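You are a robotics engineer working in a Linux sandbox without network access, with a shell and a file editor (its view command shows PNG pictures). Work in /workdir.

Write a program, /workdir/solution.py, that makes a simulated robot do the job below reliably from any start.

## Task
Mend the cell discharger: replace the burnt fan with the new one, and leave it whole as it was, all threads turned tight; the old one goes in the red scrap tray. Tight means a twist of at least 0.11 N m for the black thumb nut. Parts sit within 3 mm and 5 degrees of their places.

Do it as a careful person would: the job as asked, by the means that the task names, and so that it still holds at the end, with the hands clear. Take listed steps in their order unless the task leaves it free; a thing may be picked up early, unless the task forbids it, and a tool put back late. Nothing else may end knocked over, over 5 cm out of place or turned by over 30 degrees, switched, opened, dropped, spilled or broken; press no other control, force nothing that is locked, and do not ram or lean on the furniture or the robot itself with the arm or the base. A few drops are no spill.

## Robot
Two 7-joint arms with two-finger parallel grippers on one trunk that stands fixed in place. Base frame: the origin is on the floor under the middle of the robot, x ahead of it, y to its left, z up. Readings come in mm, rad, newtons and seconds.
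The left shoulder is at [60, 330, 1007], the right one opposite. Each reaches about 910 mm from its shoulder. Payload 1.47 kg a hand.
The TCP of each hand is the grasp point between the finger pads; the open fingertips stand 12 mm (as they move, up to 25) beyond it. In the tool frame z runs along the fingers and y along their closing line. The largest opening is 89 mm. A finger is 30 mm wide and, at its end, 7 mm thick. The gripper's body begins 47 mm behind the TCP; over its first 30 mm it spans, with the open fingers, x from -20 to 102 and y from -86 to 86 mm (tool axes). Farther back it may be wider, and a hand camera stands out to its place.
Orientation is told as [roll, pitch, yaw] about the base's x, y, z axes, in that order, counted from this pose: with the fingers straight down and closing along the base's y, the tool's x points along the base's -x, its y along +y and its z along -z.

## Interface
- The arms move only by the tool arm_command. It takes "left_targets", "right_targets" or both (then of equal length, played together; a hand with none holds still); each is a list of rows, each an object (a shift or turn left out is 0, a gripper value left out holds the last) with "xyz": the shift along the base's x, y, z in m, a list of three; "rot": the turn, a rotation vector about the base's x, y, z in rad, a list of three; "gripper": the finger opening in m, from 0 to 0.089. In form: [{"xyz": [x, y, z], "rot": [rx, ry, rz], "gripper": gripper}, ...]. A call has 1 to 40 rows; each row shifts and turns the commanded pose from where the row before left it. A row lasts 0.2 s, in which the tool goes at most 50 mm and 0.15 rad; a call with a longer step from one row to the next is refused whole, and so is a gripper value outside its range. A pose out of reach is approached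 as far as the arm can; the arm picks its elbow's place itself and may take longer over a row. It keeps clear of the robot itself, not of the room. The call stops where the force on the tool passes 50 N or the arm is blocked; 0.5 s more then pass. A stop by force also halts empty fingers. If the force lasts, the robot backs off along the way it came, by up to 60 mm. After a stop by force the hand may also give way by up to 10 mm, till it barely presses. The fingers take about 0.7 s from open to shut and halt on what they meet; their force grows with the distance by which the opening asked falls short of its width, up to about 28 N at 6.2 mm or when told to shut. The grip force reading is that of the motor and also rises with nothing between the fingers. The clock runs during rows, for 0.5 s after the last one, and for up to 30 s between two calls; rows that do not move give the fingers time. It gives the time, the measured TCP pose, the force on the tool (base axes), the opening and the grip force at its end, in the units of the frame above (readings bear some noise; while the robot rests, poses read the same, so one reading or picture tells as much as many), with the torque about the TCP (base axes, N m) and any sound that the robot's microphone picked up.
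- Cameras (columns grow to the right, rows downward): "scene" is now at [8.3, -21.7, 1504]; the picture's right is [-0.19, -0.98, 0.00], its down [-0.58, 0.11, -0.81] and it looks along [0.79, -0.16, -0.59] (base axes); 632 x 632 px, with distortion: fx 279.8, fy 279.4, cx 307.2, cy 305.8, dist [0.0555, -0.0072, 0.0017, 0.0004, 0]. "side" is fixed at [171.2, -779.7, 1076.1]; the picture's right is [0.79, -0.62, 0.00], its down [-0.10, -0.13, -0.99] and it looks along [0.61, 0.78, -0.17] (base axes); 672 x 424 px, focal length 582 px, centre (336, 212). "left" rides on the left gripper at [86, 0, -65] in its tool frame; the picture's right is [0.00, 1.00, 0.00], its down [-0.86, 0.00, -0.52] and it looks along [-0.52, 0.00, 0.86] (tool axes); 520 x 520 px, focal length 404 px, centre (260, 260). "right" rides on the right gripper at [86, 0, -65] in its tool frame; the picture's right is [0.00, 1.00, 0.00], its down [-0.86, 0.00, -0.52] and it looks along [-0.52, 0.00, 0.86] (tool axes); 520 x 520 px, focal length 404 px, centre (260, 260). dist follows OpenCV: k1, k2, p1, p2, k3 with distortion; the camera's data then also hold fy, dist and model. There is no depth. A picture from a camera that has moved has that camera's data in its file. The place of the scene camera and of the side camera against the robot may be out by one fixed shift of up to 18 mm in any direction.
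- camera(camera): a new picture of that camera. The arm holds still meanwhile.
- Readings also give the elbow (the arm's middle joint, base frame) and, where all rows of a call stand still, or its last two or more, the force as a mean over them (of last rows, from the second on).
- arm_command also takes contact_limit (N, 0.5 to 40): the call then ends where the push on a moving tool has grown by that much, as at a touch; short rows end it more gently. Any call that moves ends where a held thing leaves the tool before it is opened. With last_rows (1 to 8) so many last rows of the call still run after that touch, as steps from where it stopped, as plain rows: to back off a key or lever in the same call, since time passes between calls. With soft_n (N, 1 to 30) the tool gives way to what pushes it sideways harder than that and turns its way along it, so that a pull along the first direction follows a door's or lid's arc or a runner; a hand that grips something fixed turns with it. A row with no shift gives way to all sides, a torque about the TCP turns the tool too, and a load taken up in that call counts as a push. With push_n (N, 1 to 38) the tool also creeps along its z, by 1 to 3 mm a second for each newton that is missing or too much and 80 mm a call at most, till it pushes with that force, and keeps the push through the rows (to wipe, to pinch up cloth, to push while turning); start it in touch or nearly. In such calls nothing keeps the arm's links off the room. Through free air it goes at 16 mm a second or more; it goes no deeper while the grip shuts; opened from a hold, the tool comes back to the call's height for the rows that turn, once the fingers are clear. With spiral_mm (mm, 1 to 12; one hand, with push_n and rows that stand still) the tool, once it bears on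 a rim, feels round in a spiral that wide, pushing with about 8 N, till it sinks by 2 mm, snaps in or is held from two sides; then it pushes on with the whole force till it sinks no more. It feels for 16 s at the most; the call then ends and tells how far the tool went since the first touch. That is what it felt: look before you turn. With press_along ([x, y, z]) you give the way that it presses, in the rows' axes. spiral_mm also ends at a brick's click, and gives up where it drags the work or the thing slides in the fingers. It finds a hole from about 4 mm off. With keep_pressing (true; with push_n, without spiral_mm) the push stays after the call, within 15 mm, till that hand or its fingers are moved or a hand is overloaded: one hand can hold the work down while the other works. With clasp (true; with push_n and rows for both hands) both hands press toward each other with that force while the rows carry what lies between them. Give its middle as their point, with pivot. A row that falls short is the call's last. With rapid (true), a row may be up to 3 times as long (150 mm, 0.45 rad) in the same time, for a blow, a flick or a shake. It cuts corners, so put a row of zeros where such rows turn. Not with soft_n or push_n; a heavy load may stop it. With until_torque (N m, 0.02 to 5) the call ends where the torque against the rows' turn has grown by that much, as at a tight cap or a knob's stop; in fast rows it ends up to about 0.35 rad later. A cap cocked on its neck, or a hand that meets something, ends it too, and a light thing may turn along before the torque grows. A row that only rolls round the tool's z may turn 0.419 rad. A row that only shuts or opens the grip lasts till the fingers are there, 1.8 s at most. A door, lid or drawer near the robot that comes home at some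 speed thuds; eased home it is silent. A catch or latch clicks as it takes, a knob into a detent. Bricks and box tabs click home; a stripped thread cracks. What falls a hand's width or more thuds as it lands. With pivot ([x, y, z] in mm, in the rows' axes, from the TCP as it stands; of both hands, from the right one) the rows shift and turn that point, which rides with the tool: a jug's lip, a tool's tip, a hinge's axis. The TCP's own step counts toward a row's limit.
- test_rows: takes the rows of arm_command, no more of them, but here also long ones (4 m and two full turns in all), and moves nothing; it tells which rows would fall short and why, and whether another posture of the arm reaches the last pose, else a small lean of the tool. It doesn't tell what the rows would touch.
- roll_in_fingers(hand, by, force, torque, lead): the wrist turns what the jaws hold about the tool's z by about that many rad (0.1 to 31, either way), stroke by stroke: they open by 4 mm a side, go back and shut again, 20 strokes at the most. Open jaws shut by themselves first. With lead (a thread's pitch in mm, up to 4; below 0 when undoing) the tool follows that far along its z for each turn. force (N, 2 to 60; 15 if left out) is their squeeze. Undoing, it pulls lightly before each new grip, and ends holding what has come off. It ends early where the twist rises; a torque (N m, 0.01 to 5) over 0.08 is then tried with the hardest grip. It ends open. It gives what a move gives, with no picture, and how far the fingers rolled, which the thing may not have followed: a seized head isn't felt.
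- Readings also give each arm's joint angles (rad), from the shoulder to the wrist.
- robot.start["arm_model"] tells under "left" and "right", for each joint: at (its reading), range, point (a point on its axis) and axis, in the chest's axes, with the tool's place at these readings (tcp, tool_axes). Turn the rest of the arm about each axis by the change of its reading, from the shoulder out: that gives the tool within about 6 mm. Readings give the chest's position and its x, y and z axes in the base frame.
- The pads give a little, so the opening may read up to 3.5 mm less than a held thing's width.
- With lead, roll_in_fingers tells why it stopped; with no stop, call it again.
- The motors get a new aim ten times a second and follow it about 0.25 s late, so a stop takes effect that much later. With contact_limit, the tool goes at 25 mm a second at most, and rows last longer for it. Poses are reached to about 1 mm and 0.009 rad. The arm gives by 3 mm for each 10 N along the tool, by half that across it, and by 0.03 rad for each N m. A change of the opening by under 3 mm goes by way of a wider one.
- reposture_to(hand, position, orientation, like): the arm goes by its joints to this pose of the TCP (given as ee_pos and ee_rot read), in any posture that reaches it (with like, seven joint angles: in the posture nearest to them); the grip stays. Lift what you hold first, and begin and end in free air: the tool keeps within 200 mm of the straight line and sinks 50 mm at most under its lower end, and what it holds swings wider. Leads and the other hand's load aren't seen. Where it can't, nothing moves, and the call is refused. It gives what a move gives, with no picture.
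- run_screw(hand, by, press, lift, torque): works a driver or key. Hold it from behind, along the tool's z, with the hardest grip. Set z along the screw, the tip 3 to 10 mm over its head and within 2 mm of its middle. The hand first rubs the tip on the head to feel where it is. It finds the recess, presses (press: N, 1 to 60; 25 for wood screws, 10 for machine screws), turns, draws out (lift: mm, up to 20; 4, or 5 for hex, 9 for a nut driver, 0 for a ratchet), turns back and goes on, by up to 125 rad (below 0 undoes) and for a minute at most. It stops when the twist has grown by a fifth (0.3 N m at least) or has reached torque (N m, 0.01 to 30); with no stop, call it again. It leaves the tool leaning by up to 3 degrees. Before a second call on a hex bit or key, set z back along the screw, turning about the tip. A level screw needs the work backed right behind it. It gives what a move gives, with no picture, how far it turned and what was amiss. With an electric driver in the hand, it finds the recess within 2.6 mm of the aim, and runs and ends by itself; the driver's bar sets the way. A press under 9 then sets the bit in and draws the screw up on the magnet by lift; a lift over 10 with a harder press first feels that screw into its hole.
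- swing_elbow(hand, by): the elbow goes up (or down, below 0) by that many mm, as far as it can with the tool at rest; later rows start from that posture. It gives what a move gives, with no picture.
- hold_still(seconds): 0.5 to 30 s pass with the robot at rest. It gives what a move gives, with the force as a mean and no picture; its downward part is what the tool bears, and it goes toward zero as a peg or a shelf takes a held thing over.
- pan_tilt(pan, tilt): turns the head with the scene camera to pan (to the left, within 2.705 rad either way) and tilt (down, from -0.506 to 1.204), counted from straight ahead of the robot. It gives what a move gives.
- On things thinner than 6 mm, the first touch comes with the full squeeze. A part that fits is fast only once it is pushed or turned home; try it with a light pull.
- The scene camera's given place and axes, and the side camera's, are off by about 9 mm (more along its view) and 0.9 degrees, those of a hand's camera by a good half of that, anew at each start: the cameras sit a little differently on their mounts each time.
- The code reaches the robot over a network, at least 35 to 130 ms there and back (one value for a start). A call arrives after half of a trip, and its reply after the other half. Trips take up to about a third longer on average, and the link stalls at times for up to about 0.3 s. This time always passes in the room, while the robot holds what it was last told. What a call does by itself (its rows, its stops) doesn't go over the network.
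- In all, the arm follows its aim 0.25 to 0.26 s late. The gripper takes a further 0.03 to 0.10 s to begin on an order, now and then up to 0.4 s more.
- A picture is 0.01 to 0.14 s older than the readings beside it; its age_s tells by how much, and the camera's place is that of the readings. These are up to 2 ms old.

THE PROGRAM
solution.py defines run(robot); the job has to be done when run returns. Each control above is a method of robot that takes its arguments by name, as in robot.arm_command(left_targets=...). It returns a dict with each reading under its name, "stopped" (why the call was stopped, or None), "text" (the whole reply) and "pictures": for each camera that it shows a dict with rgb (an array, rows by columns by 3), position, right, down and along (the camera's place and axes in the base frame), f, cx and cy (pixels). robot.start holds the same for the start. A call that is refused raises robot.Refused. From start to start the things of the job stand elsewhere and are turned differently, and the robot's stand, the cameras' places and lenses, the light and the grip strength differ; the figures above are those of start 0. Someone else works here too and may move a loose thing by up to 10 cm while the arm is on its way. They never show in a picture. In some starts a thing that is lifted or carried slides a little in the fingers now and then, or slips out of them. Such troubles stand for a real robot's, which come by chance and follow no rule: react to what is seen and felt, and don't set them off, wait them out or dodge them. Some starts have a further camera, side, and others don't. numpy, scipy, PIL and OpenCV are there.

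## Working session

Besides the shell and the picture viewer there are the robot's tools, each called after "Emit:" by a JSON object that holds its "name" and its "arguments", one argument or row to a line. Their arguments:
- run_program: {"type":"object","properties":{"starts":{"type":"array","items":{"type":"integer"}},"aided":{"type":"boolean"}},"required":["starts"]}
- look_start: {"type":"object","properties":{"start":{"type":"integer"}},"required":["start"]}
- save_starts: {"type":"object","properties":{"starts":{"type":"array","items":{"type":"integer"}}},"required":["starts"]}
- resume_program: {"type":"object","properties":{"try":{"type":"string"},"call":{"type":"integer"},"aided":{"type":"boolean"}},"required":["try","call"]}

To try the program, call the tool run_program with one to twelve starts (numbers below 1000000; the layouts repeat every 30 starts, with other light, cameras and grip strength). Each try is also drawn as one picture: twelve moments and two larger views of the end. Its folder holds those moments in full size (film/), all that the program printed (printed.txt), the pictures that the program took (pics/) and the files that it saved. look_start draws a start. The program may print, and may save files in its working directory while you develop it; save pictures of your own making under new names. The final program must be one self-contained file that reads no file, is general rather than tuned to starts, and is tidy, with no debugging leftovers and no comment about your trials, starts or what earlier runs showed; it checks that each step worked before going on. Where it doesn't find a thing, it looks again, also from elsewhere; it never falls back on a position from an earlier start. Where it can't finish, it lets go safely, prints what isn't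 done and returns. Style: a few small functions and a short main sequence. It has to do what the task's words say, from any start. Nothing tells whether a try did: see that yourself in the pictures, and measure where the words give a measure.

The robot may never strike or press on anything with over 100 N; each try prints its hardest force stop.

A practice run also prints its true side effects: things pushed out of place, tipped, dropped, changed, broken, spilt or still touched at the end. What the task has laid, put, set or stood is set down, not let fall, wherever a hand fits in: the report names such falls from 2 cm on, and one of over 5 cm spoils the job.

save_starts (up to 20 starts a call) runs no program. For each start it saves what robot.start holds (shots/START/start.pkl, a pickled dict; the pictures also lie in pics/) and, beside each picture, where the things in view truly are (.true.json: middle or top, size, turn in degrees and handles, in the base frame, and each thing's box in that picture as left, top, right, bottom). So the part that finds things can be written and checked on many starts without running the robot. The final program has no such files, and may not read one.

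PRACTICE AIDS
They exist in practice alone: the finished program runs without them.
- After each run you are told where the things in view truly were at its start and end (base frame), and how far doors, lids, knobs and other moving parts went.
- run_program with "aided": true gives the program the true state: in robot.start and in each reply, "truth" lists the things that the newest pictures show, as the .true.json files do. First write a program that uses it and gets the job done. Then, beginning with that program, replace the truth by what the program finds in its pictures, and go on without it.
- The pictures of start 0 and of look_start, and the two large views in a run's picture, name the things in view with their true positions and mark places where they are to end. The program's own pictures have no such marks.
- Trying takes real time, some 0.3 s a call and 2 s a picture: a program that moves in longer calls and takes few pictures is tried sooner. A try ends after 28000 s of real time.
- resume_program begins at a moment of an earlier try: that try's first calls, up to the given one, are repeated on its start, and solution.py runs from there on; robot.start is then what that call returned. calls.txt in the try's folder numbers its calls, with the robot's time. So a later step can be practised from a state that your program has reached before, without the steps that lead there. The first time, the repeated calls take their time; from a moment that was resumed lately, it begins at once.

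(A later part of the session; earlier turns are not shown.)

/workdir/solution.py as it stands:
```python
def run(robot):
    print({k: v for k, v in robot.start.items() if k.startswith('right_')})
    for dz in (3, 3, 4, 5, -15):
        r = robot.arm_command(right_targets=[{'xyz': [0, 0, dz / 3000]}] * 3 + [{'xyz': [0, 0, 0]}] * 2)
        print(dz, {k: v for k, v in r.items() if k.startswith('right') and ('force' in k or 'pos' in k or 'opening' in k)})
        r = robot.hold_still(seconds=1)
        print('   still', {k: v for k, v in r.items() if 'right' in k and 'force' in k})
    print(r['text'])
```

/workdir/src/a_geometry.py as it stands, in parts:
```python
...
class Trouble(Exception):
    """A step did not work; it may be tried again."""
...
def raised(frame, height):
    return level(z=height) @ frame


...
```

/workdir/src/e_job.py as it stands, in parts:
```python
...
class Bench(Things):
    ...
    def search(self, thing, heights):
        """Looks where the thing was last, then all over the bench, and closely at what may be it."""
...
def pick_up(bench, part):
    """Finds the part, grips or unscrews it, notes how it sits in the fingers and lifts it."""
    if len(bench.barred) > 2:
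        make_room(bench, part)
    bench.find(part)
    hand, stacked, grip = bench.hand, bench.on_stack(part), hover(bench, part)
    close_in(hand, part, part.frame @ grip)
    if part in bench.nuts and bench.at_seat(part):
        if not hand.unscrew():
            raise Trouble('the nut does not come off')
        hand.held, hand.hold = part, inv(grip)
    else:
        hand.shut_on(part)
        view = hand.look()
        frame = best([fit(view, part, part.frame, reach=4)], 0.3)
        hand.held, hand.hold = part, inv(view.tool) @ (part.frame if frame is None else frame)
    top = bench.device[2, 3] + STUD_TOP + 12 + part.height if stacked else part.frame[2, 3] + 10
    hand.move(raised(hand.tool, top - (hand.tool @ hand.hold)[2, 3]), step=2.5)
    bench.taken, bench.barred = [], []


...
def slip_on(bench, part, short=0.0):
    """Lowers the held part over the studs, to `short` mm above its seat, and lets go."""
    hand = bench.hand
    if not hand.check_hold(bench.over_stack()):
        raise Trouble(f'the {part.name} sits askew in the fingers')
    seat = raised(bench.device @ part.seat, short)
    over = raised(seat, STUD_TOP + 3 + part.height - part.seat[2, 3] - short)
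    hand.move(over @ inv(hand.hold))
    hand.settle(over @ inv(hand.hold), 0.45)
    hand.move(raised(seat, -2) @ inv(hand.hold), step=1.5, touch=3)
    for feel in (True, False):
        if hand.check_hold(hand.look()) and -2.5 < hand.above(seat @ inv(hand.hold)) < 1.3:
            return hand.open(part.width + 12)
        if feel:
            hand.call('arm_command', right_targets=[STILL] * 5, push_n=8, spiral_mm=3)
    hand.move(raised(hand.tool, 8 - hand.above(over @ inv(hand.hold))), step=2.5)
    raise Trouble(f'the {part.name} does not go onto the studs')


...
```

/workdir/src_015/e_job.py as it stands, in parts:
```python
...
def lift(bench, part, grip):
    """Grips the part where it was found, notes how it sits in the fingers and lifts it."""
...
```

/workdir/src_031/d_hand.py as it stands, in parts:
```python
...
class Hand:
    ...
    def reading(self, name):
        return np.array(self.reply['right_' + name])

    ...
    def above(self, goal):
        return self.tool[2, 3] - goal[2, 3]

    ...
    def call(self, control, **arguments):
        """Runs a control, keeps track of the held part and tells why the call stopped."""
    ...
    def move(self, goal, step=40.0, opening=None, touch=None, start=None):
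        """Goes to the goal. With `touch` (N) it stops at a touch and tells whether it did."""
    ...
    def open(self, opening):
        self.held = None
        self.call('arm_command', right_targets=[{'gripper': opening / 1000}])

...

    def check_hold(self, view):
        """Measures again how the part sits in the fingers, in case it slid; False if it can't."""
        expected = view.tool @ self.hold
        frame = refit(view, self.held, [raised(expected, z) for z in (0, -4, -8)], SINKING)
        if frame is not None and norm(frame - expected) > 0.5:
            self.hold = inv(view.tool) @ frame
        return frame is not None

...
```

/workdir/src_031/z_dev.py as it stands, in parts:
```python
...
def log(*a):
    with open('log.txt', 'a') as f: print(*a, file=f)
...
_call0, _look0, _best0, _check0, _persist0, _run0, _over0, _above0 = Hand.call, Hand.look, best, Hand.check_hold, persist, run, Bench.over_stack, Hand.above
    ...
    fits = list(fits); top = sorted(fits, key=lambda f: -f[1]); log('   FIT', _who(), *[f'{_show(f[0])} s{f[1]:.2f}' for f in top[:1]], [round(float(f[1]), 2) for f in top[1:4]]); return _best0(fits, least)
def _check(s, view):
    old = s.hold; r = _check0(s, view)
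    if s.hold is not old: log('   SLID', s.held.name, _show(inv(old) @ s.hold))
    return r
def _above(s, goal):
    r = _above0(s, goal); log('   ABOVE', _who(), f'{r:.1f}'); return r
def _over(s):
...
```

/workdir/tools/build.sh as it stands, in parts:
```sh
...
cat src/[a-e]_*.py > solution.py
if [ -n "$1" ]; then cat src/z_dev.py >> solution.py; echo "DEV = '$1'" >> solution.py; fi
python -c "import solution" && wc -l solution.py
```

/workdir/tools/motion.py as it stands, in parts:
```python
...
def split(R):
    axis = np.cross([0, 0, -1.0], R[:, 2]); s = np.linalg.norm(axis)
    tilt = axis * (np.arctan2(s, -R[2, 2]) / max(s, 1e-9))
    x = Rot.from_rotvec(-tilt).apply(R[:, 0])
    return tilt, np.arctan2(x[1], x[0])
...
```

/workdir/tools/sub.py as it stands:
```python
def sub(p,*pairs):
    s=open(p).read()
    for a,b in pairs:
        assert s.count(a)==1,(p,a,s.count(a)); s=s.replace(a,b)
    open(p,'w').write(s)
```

```bash
cd /workdir && cat > /tmp/p.py <<'EOF'
import sys; sys.path.insert(0,'tools')
from sub import sub
sub('src/d_hand.py',
('''    def check_hold(self, view):
''','''    def lift(self, height):
        """Raises the held part. If the device hangs on it, lowers it again, lets go and gives False."""
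        self.move(raised(self.tool, height), step=2.5)
        if self.reading('ft_force')[2] > -4:
            return True
        self.move(raised(self.tool, -height), step=2.5)
        self.open(self.held.width + 12)
        return False

    def check_hold(self, view):
'''))
sub('src/e_job.py',
("""    hand.move(raised(hand.tool, top - (hand.tool @ hand.hold)[2, 3]), step=2.5)
""","""    if not hand.lift(top - (hand.tool @ hand.hold)[2, 3]):
        raise Trouble(f'the {part.name} is held fast')
"""),
("""    hand.move(raised(hand.tool, 8 - hand.above(over @ inv(hand.hold))), step=2.5)
    raise Trouble(f'the {part.name} does not go onto the studs')
""","""    way_back = 3, 3, 3, -hand.above(over @ inv(hand.hold))
    if all(map(hand.lift, way_back)):  # what withstands this pull is on after all
        raise Trouble(f'the {part.name} does not go onto the studs')
"""))
sub('src/z_dev.py',
("""def _check(s, view):
    old = s.hold; r = _check0(s, view)
""","""def _check(s, view):
    old = s.hold; r = _check0(s, view)
    if DEV == 'pull' and _ins.stack(0)[1].function == 'slip_on':
        k = _D[id(s.held)] = _D.get(id(s.held), 0) + 1
        if k in (2, 3) and (not s.held.turns or s.held.name[0] == 'ndf'[int(abs(s.robot.start['right_ee_pos'][1]) * 10) % 3]): log('   FORCED'); r = False
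"""))
EOF
python /tmp/p.py; tools/build.sh pull; awk 'length>105{print FILENAME": "FNR": "length}' src/[a-e]_*.py; sed -n '/^def slip_on/,/^def persist/p' solution.py
```

```text
1125 solution.py
def slip_on(bench, part, short=0.0):
    """Lowers the held part over the studs, to `short` mm above its seat, and lets go."""
    hand = bench.hand
    if not hand.check_hold(bench.over_stack()):
        raise Trouble(f'the {part.name} sits askew in the fingers')
    seat = raised(bench.device @ part.seat, short)
    over = raised(seat, STUD_TOP + 3 + part.height - part.seat[2, 3] - short)
    hand.move(over @ inv(hand.hold))
    hand.settle(over @ inv(hand.hold), 0.45)
    hand.move(raised(seat, -2) @ inv(hand.hold), step=1.5, touch=3)
    for feel in (True, False):
        if hand.check_hold(hand.look()) and -2.5 < hand.above(seat @ inv(hand.hold)) < 1.3:
            return hand.open(part.width + 12)
        if feel:
            hand.call('arm_command', right_targets=[STILL] * 5, push_n=8, spiral_mm=3)
    way_back = 3, 3, 3, -hand.above(over @ inv(hand.hold))
    if all(map(hand.lift, way_back)):  # what withstands this pull is on after all
        raise Trouble(f'the {part.name} does not go onto the studs')


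def put_on(bench, part):
    take(bench, part)
    slip_on(bench, part)
    bench.hand.move(raised(bench.hand.tool, 30), step=8)
    if not bench.seated(part):
        raise Trouble(f'the {part.name} does not sit in its place')


def screw_on(bench, nut):
    hand = bench.hand
    take(bench, nut)
    slip_on(bench, nut, THREAD)
    hand.settle(bench.lying(nut, nut.frame, THREAD + 0.5) @ grasp(nut), 0.7)
    tight = hand.tighten()
    hand.move(raised(hand.tool, 25), step=8)
    bench.rest()
    if not (bench.seated(nut) and tight):
        raise Trouble('the nut is not screwed down tight')


def persist(bench, step, *parts):
```

Emit:
{"name": "run_program", "arguments": {
  "starts": [447,422,425,433,435,439],
  "aided": true
}}

```text
start 447: the program ran to its end; ended at 1483 s after 491 calls; force stops 0; side effects: none; picture: runs/033_start447/film.png
truly, at the start (base frame, mm): cell discharger middle [686.0, -109.0, 798.0], turned -72.0 degrees; new fan middle [551.0, -173.0, 750.0], turned -60.0 degrees; dust filter middle [694.0, -133.0, 836.0], turned -72.0 degrees; fan guard middle [694.0, -133.0, 844.0], turned -72.0 degrees; black thumb nut middle [669.0, -120.0, 855.0], turned -72.0 degrees; black thumb nut middle [719.0, -145.0, 855.0], turned -72.0 degrees; burnt fan middle [694.0, -133.0, 822.0], turned -72.0 degrees; scrap top [690.0, 142.0, 744.0], turned -101.0 degrees; red scrap tray middle [690.0, 142.0, 754.0], turned -101.0 degrees
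truly, at the end (base frame, mm): cell discharger middle [683.0, -114.0, 798.0], turned -73.0 degrees; new fan middle [691.0, -139.0, 822.0], turned -74.0 degrees; dust filter middle [691.0, -139.0, 836.0], turned -73.0 degrees; fan guard middle [690.0, -138.0, 844.0], turned -73.0 degrees; black thumb nut middle [665.0, -125.0, 855.0], turned -107.0 degrees; black thumb nut middle [715.0, -152.0, 855.0], turned -112.0 degrees; burnt fan middle [692.0, 144.0, 754.0], turned -53.0 degrees; scrap top [690.0, 143.0, 744.0], turned -101.0 degrees; discharger leaflet middle [899.0, -267.0, 873.0], turned -90.0 degrees
put_on: the fan guard is not as it was seen
put_on: the fan guard does not go onto the studs
screw_on: the thumb nut does not go onto the studs
screw_on: the thumb nut does not go onto the studs

start 422: the program ran to its end; ended at 1673 s after 572 calls; force stops 0; side effects: none; picture: runs/033_start422/film.png
truly, at the start (base frame, mm): cell discharger middle [654.0, -237.0, 798.0], turned -78.0 degrees; new fan middle [781.0, -230.0, 750.0], turned -105.0 degrees; dust filter middle [659.0, -262.0, 836.0], turned -78.0 degrees; fan guard middle [659.0, -262.0, 844.0], turned -78.0 degrees; black thumb nut middle [636.0, -246.0, 855.0], turned -78.0 degrees; black thumb nut middle [683.0, -277.0, 855.0], turned -78.0 degrees; burnt fan middle [659.0, -262.0, 822.0], turned -78.0 degrees; scrap top [673.0, 1.0, 744.0], turned -96.0 degrees; red scrap tray middle [673.0, 1.0, 754.0], turned -96.0 degrees
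truly, at the end (base frame, mm): cell discharger middle [651.0, -239.0, 798.0], turned -81.0 degrees; new fan middle [655.0, -264.0, 822.0], turned -81.0 degrees; dust filter middle [655.0, -264.0, 836.0], turned -81.0 degrees; fan guard middle [655.0, -264.0, 844.0], turned -81.0 degrees; black thumb nut middle [632.0, -247.0, 855.0], turned 144.0 degrees; black thumb nut middle [677.0, -281.0, 855.0], turned 173.0 degrees; burnt fan middle [675.0, 2.0, 754.0], turned -62.0 degrees; scrap top [673.0, 1.0, 744.0], turned -96.0 degrees; red scrap tray middle [673.0, 1.0, 754.0], turned -96.0 degrees; discharger leaflet middle [949.0, -367.0, 873.0], turned -90.0 degrees
put_on: the fan guard does not go onto the studs
put_on: the fan guard left the fingers
screw_on: the thumb nut does not go onto the studs
screw_on: the thumb nut left the fingers
screw_on: the thumb nut does not go onto the studs

start 425: the program ran to its end; ended at 1558 s after 469 calls; force stops 0; side effects: none; picture: runs/033_start425/film.png
truly, at the start (base frame, mm): cell discharger middle [703.0, -254.0, 798.0], turned -76.0 degrees; new fan middle [730.0, -414.0, 750.0], turned 20.0 degrees; dust filter middle [709.0, -278.0, 836.0], turned -76.0 degrees; fan guard middle [709.0, -278.0, 844.0], turned -76.0 degrees; black thumb nut middle [685.0, -264.0, 855.0], turned -76.0 degrees; black thumb nut middle [733.0, -293.0, 855.0], turned -76.0 degrees; burnt fan middle [709.0, -278.0, 822.0], turned -76.0 degrees; scrap top [707.0, -32.0, 744.0], turned -65.0 degrees; red scrap tray middle [707.0, -32.0, 754.0], turned -65.0 degrees; yellow banana plug middle [254.0, -713.0, 746.0], turned -90.0 degrees
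truly, at the end (base frame, mm): cell discharger middle [695.0, -259.0, 798.0], turned -79.0 degrees; new fan middle [701.0, -283.0, 822.0], turned -79.0 degrees; dust filter middle [700.0, -283.0, 836.0], turned -79.0 degrees; fan guard middle [700.0, -283.0, 844.0], turned -79.0 degrees; black thumb nut middle [676.0, -268.0, 855.0], turned -108.0 degrees; black thumb nut middle [724.0, -299.0, 855.0], turned -123.0 degrees; burnt fan middle [709.0, -32.0, 754.0], turned -65.0 degrees; scrap top [707.0, -32.0, 744.0], turned -65.0 degrees; red scrap tray middle [707.0, -32.0, 754.0], turned -65.0 degrees
put_on: the dust filter does not go onto the studs
screw_on: the thumb nut does not go onto the studs
screw_on: the thumb nut does not go onto the studs

start 433: the program ran to its end; ended at 1551 s after 522 calls; force stops 0; side effects: none; picture: runs/033_start433/film.png
truly, at the start (base frame, mm): cell discharger middle [621.0, -113.0, 798.0], turned -68.0 degrees; new fan middle [631.0, -306.0, 750.0], turned 174.0 degrees; dust filter middle [630.0, -137.0, 836.0], turned -68.0 degrees; fan guard middle [630.0, -137.0, 844.0], turned -68.0 degrees; black thumb nut middle [604.0, -126.0, 855.0], turned -68.0 degrees; black thumb nut middle [656.0, -148.0, 855.0], turned -68.0 degrees; burnt fan middle [630.0, -137.0, 822.0], turned -68.0 degrees; scrap top [654.0, 99.0, 744.0], turned -97.0 degrees; red scrap tray middle [654.0, 99.0, 754.0], turned -97.0 degrees
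truly, at the end (base frame, mm): cell discharger middle [611.0, -124.0, 798.0], turned -74.0 degrees; new fan middle [618.0, -148.0, 822.0], turned -74.0 degrees; dust filter middle [618.0, -148.0, 836.0], turned -74.0 degrees; fan guard middle [618.0, -148.0, 844.0], turned -74.0 degrees; black thumb nut middle [593.0, -134.0, 855.0], turned 41.0 degrees; black thumb nut middle [643.0, -162.0, 855.0], turned -120.0 degrees; burnt fan middle [657.0, 101.0, 754.0], turned -54.0 degrees; scrap top [654.0, 99.0, 744.0], turned -97.0 degrees; discharger leaflet middle [899.0, -317.0, 873.0], turned -90.0 degrees; red scrap tray middle [654.0, 99.0, 754.0], turned -97.0 degrees
put_on: the dust filter does not go onto the studs
screw_on: the thumb nut does not go onto the studs
screw_on: the thumb nut does not go onto the studs

start 435: the program ran to its end; ended at 1522 s after 493 calls; force stops 0; side effects: none; picture: runs/033_start435/film.png
truly, at the start (base frame, mm): cell discharger middle [708.0, -147.0, 798.0], turned -100.0 degrees; new fan middle [677.0, -352.0, 750.0], turned 129.0 degrees; dust filter middle [704.0, -172.0, 836.0], turned -100.0 degrees; fan guard middle [704.0, -172.0, 844.0], turned -100.0 degrees; black thumb nut middle [688.0, -149.0, 855.0], turned -100.0 degrees; black thumb nut middle [720.0, -195.0, 855.0], turned -100.0 degrees; burnt fan middle [704.0, -172.0, 822.0], turned -100.0 degrees; scrap top [687.0, 30.0, 744.0], turned -82.0 degrees; red scrap tray middle [687.0, 30.0, 754.0], turned -82.0 degrees
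truly, at the end (base frame, mm): cell discharger middle [703.0, -147.0, 798.0], turned -98.0 degrees; new fan middle [699.0, -172.0, 822.0], turned -98.0 degrees; dust filter middle [700.0, -172.0, 836.0], turned -98.0 degrees; fan guard middle [700.0, -172.0, 844.0], turned -98.0 degrees; black thumb nut middle [683.0, -150.0, 855.0], turned 27.0 degrees; black thumb nut middle [717.0, -195.0, 855.0], turned 83.0 degrees; burnt fan middle [689.0, 31.0, 754.0], turned -60.0 degrees; scrap top [687.0, 30.0, 744.0], turned -82.0 degrees; red scrap tray middle [687.0, 30.0, 754.0], turned -82.0 degrees; discharger leaflet middle [949.0, -367.0, 873.0], turned -90.0 degrees
put_on: the new fan does not go onto the studs
screw_on: the thumb nut does not go onto the studs
screw_on: the thumb nut does not go onto the studs

start 439: the program ran to its end; ended at 1565 s after 519 calls; force stops 0; side effects: none; picture: runs/033_start439/film.png
truly, at the start (base frame, mm): cell discharger middle [648.0, -128.0, 798.0], turned -85.0 degrees; new fan middle [684.0, -365.0, 750.0], turned 69.0 degrees; dust filter middle [650.0, -153.0, 836.0], turned -85.0 degrees; fan guard middle [650.0, -153.0, 844.0], turned -85.0 degrees; black thumb nut middle [629.0, -135.0, 855.0], turned -85.0 degrees; black thumb nut middle [672.0, -171.0, 855.0], turned -85.0 degrees; burnt fan middle [650.0, -153.0, 822.0], turned -85.0 degrees; scrap top [670.0, 35.0, 744.0], turned -93.0 degrees; red scrap tray middle [670.0, 35.0, 754.0], turned -93.0 degrees
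truly, at the end (base frame, mm): cell discharger middle [645.0, -129.0, 798.0], turned -85.0 degrees; new fan middle [647.0, -154.0, 822.0], turned -85.0 degrees; dust filter middle [647.0, -154.0, 836.0], turned -85.0 degrees; fan guard middle [648.0, -154.0, 844.0], turned -85.0 degrees; black thumb nut middle [626.0, -136.0, 855.0], turned -38.0 degrees; black thumb nut middle [669.0, -172.0, 855.0], turned -128.0 degrees; burnt fan middle [672.0, 35.0, 754.0], turned -59.0 degrees; scrap top [670.0, 35.0, 744.0], turned -93.0 degrees; discharger leaflet middle [899.0, -367.0, 873.0], turned -90.0 degrees; red scrap tray middle [670.0, 35.0, 754.0], turned -93.0 degrees; new carbon filter middle [881.0, -86.0, 745.0], turned 20.0 degrees
put_on: the fan guard does not go onto the studs
screw_on: the thumb nut does not go onto the studs
screw_on: the thumb nut does not go onto the studs
```

```bash
cd /workdir; python - <<'EOF'
import re,glob,collections,numpy as np
S=collections.defaultdict(list)
for d in sorted(glob.glob('runs/033_start*')):
    for l in open(d+'/log.txt'):
        if l.startswith('==STEP'): step=l.split()[-1]
        if l.startswith('#') and 'lift>' in l:
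            who=l.split()[1].split('>'); S[who[-3],step,who[-1]].append(float(re.search(r'F \[([^\]]*)\]',l).group(1).split(',')[2]))
for k,v in sorted(S.items()): print(k,len(v),min(v),max(v))
EOF
cat > /tmp/p.py <<'EOF'
import sys; sys.path.insert(0,'tools')
from sub import sub
sub('src/z_dev.py',
("""    if s.hold is not old: log(""","""    if DEV == 'catch' and _ins.stack(0)[1].function == 'slip_on' and not s.held.turns:
        k = _D[id(s.held)] = _D.get(id(s.held), 0) + 1
        if k == 3: s.call('arm_command', right_targets=[{'rot': [0, 0, -0.1]}] * 6, push_n=6)
        if k in (2, 3): log('   FORCED'); r = False
    if s.hold is not old: log("""))
EOF
python /tmp/p.py; tools/build.sh catch
```

```text
('pick_up', 'fan', 'move') 15 -0.8 1.0
('pick_up', 'filter', 'move') 14 -0.8 1.0
('pick_up', 'guard', 'move') 15 -1.1 0.9
('pick_up', 'nut', 'move') 37 -1.0 0.9
('slip_on', 'fan', 'move') 4 -0.9 0.3
('slip_on', 'filter', 'move') 8 -1.1 5.4
('slip_on', 'guard', 'move') 12 -2.9 3.6
('slip_on', 'nut', 'move') 48 -2.7 7.1
1129 solution.py
```

Emit:
{"name": "run_program", "arguments": {
  "starts": [447,425,433,439],
  "aided": true
}}

```text
start 447: the program ran to its end; ended at 1277 s after 369 calls; force stops 0; side effects: none; picture: runs/034_start447/film.png
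truly, at the start (base frame, mm): cell discharger middle [686.0, -109.0, 798.0], turned -72.0 degrees; new fan middle [551.0, -173.0, 750.0], turned -60.0 degrees; dust filter middle [694.0, -133.0, 836.0], turned -72.0 degrees; fan guard middle [694.0, -133.0, 844.0], turned -72.0 degrees; black thumb nut middle [669.0, -120.0, 855.0], turned -72.0 degrees; black thumb nut middle [719.0, -145.0, 855.0], turned -72.0 degrees; burnt fan middle [694.0, -133.0, 822.0], turned -72.0 degrees; scrap top [690.0, 142.0, 744.0], turned -101.0 degrees; red scrap tray middle [690.0, 142.0, 754.0], turned -101.0 degrees
truly, at the end (base frame, mm): cell discharger middle [676.0, -111.0, 798.0], turned -77.0 degrees; new fan middle [683.0, -135.0, 822.0], turned -77.0 degrees; dust filter middle [683.0, -135.0, 836.0], turned -77.0 degrees; fan guard middle [683.0, -135.0, 844.0], turned -77.0 degrees; black thumb nut middle [658.0, -120.0, 855.0], turned -111.0 degrees; black thumb nut middle [706.0, -150.0, 855.0], turned -120.0 degrees; burnt fan middle [692.0, 144.0, 754.0], turned -53.0 degrees; scrap top [690.0, 143.0, 744.0], turned -101.0 degrees; discharger leaflet middle [899.0, -267.0, 873.0], turned -90.0 degrees

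start 425: the program ran to its end; ended at 1309 s after 351 calls; force stops 0; side effects: none; picture: runs/034_start425/film.png
truly, at the start (base frame, mm): cell discharger middle [703.0, -254.0, 798.0], turned -76.0 degrees; new fan middle [730.0, -414.0, 750.0], turned 20.0 degrees; dust filter middle [709.0, -278.0, 836.0], turned -76.0 degrees; fan guard middle [709.0, -278.0, 844.0], turned -76.0 degrees; black thumb nut middle [685.0, -264.0, 855.0], turned -76.0 degrees; black thumb nut middle [733.0, -293.0, 855.0], turned -76.0 degrees; burnt fan middle [709.0, -278.0, 822.0], turned -76.0 degrees; scrap top [707.0, -32.0, 744.0], turned -65.0 degrees; red scrap tray middle [707.0, -32.0, 754.0], turned -65.0 degrees; yellow banana plug middle [254.0, -713.0, 746.0], turned -90.0 degrees
truly, at the end (base frame, mm): cell discharger middle [705.0, -263.0, 798.0], turned -78.0 degrees; new fan middle [711.0, -287.0, 822.0], turned -78.0 degrees; dust filter middle [711.0, -287.0, 836.0], turned -78.0 degrees; fan guard middle [711.0, -287.0, 844.0], turned -78.0 degrees; black thumb nut middle [686.0, -272.0, 855.0], turned -110.0 degrees; black thumb nut middle [734.0, -303.0, 855.0], turned -120.0 degrees; burnt fan middle [710.0, -32.0, 754.0], turned -65.0 degrees; scrap top [707.0, -32.0, 744.0], turned -65.0 degrees; red scrap tray middle [707.0, -32.0, 754.0], turned -65.0 degrees

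start 433: the program ran to its end; ended at 1280 s after 377 calls; force stops 0; side effects: none; picture: runs/034_start433/film.png
truly, at the start (base frame, mm): cell discharger middle [621.0, -113.0, 798.0], turned -68.0 degrees; new fan middle [631.0, -306.0, 750.0], turned 174.0 degrees; dust filter middle [630.0, -137.0, 836.0], turned -68.0 degrees; fan guard middle [630.0, -137.0, 844.0], turned -68.0 degrees; black thumb nut middle [604.0, -126.0, 855.0], turned -68.0 degrees; black thumb nut middle [656.0, -148.0, 855.0], turned -68.0 degrees; burnt fan middle [630.0, -137.0, 822.0], turned -68.0 degrees; scrap top [654.0, 99.0, 744.0], turned -97.0 degrees; red scrap tray middle [654.0, 99.0, 754.0], turned -97.0 degrees
truly, at the end (base frame, mm): cell discharger middle [621.0, -114.0, 798.0], turned -68.0 degrees; new fan middle [631.0, -137.0, 822.0], turned -69.0 degrees; dust filter middle [631.0, -138.0, 836.0], turned -68.0 degrees; fan guard middle [631.0, -137.0, 844.0], turned -68.0 degrees; black thumb nut middle [605.0, -126.0, 855.0], turned -107.0 degrees; black thumb nut middle [656.0, -149.0, 855.0], turned -120.0 degrees; burnt fan middle [657.0, 100.0, 754.0], turned -54.0 degrees; scrap top [654.0, 99.0, 744.0], turned -97.0 degrees; discharger leaflet middle [899.0, -317.0, 873.0], turned -90.0 degrees; red scrap tray middle [654.0, 99.0, 754.0], turned -97.0 degrees
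put_on: the new fan is not as it was seen

start 439: the program ran to its end; ended at 1308 s after 376 calls; force stops 0; side effects: none; picture: runs/034_start439/film.png
truly, at the start (base frame, mm): cell discharger middle [648.0, -128.0, 798.0], turned -85.0 degrees; new fan middle [684.0, -365.0, 750.0], turned 69.0 degrees; dust filter middle [650.0, -153.0, 836.0], turned -85.0 degrees; fan guard middle [650.0, -153.0, 844.0], turned -85.0 degrees; black thumb nut middle [629.0, -135.0, 855.0], turned -85.0 degrees; black thumb nut middle [672.0, -171.0, 855.0], turned -85.0 degrees; burnt fan middle [650.0, -153.0, 822.0], turned -85.0 degrees; scrap top [670.0, 35.0, 744.0], turned -93.0 degrees; red scrap tray middle [670.0, 35.0, 754.0], turned -93.0 degrees
truly, at the end (base frame, mm): cell discharger middle [648.0, -132.0, 798.0], turned -84.0 degrees; new fan middle [651.0, -156.0, 822.0], turned -84.0 degrees; dust filter middle [651.0, -157.0, 836.0], turned -84.0 degrees; fan guard middle [650.0, -156.0, 844.0], turned -84.0 degrees; black thumb nut middle [628.0, -139.0, 855.0], turned 35.0 degrees; black thumb nut middle [672.0, -174.0, 855.0], turned -126.0 degrees; burnt fan middle [672.0, 36.0, 754.0], turned -59.0 degrees; scrap top [670.0, 35.0, 744.0], turned -93.0 degrees; discharger leaflet middle [899.0, -367.0, 873.0], turned -90.0 degrees; red scrap tray middle [670.0, 35.0, 754.0], turned -93.0 degrees; new carbon filter middle [881.0, -86.0, 745.0], turned 20.0 degrees
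```

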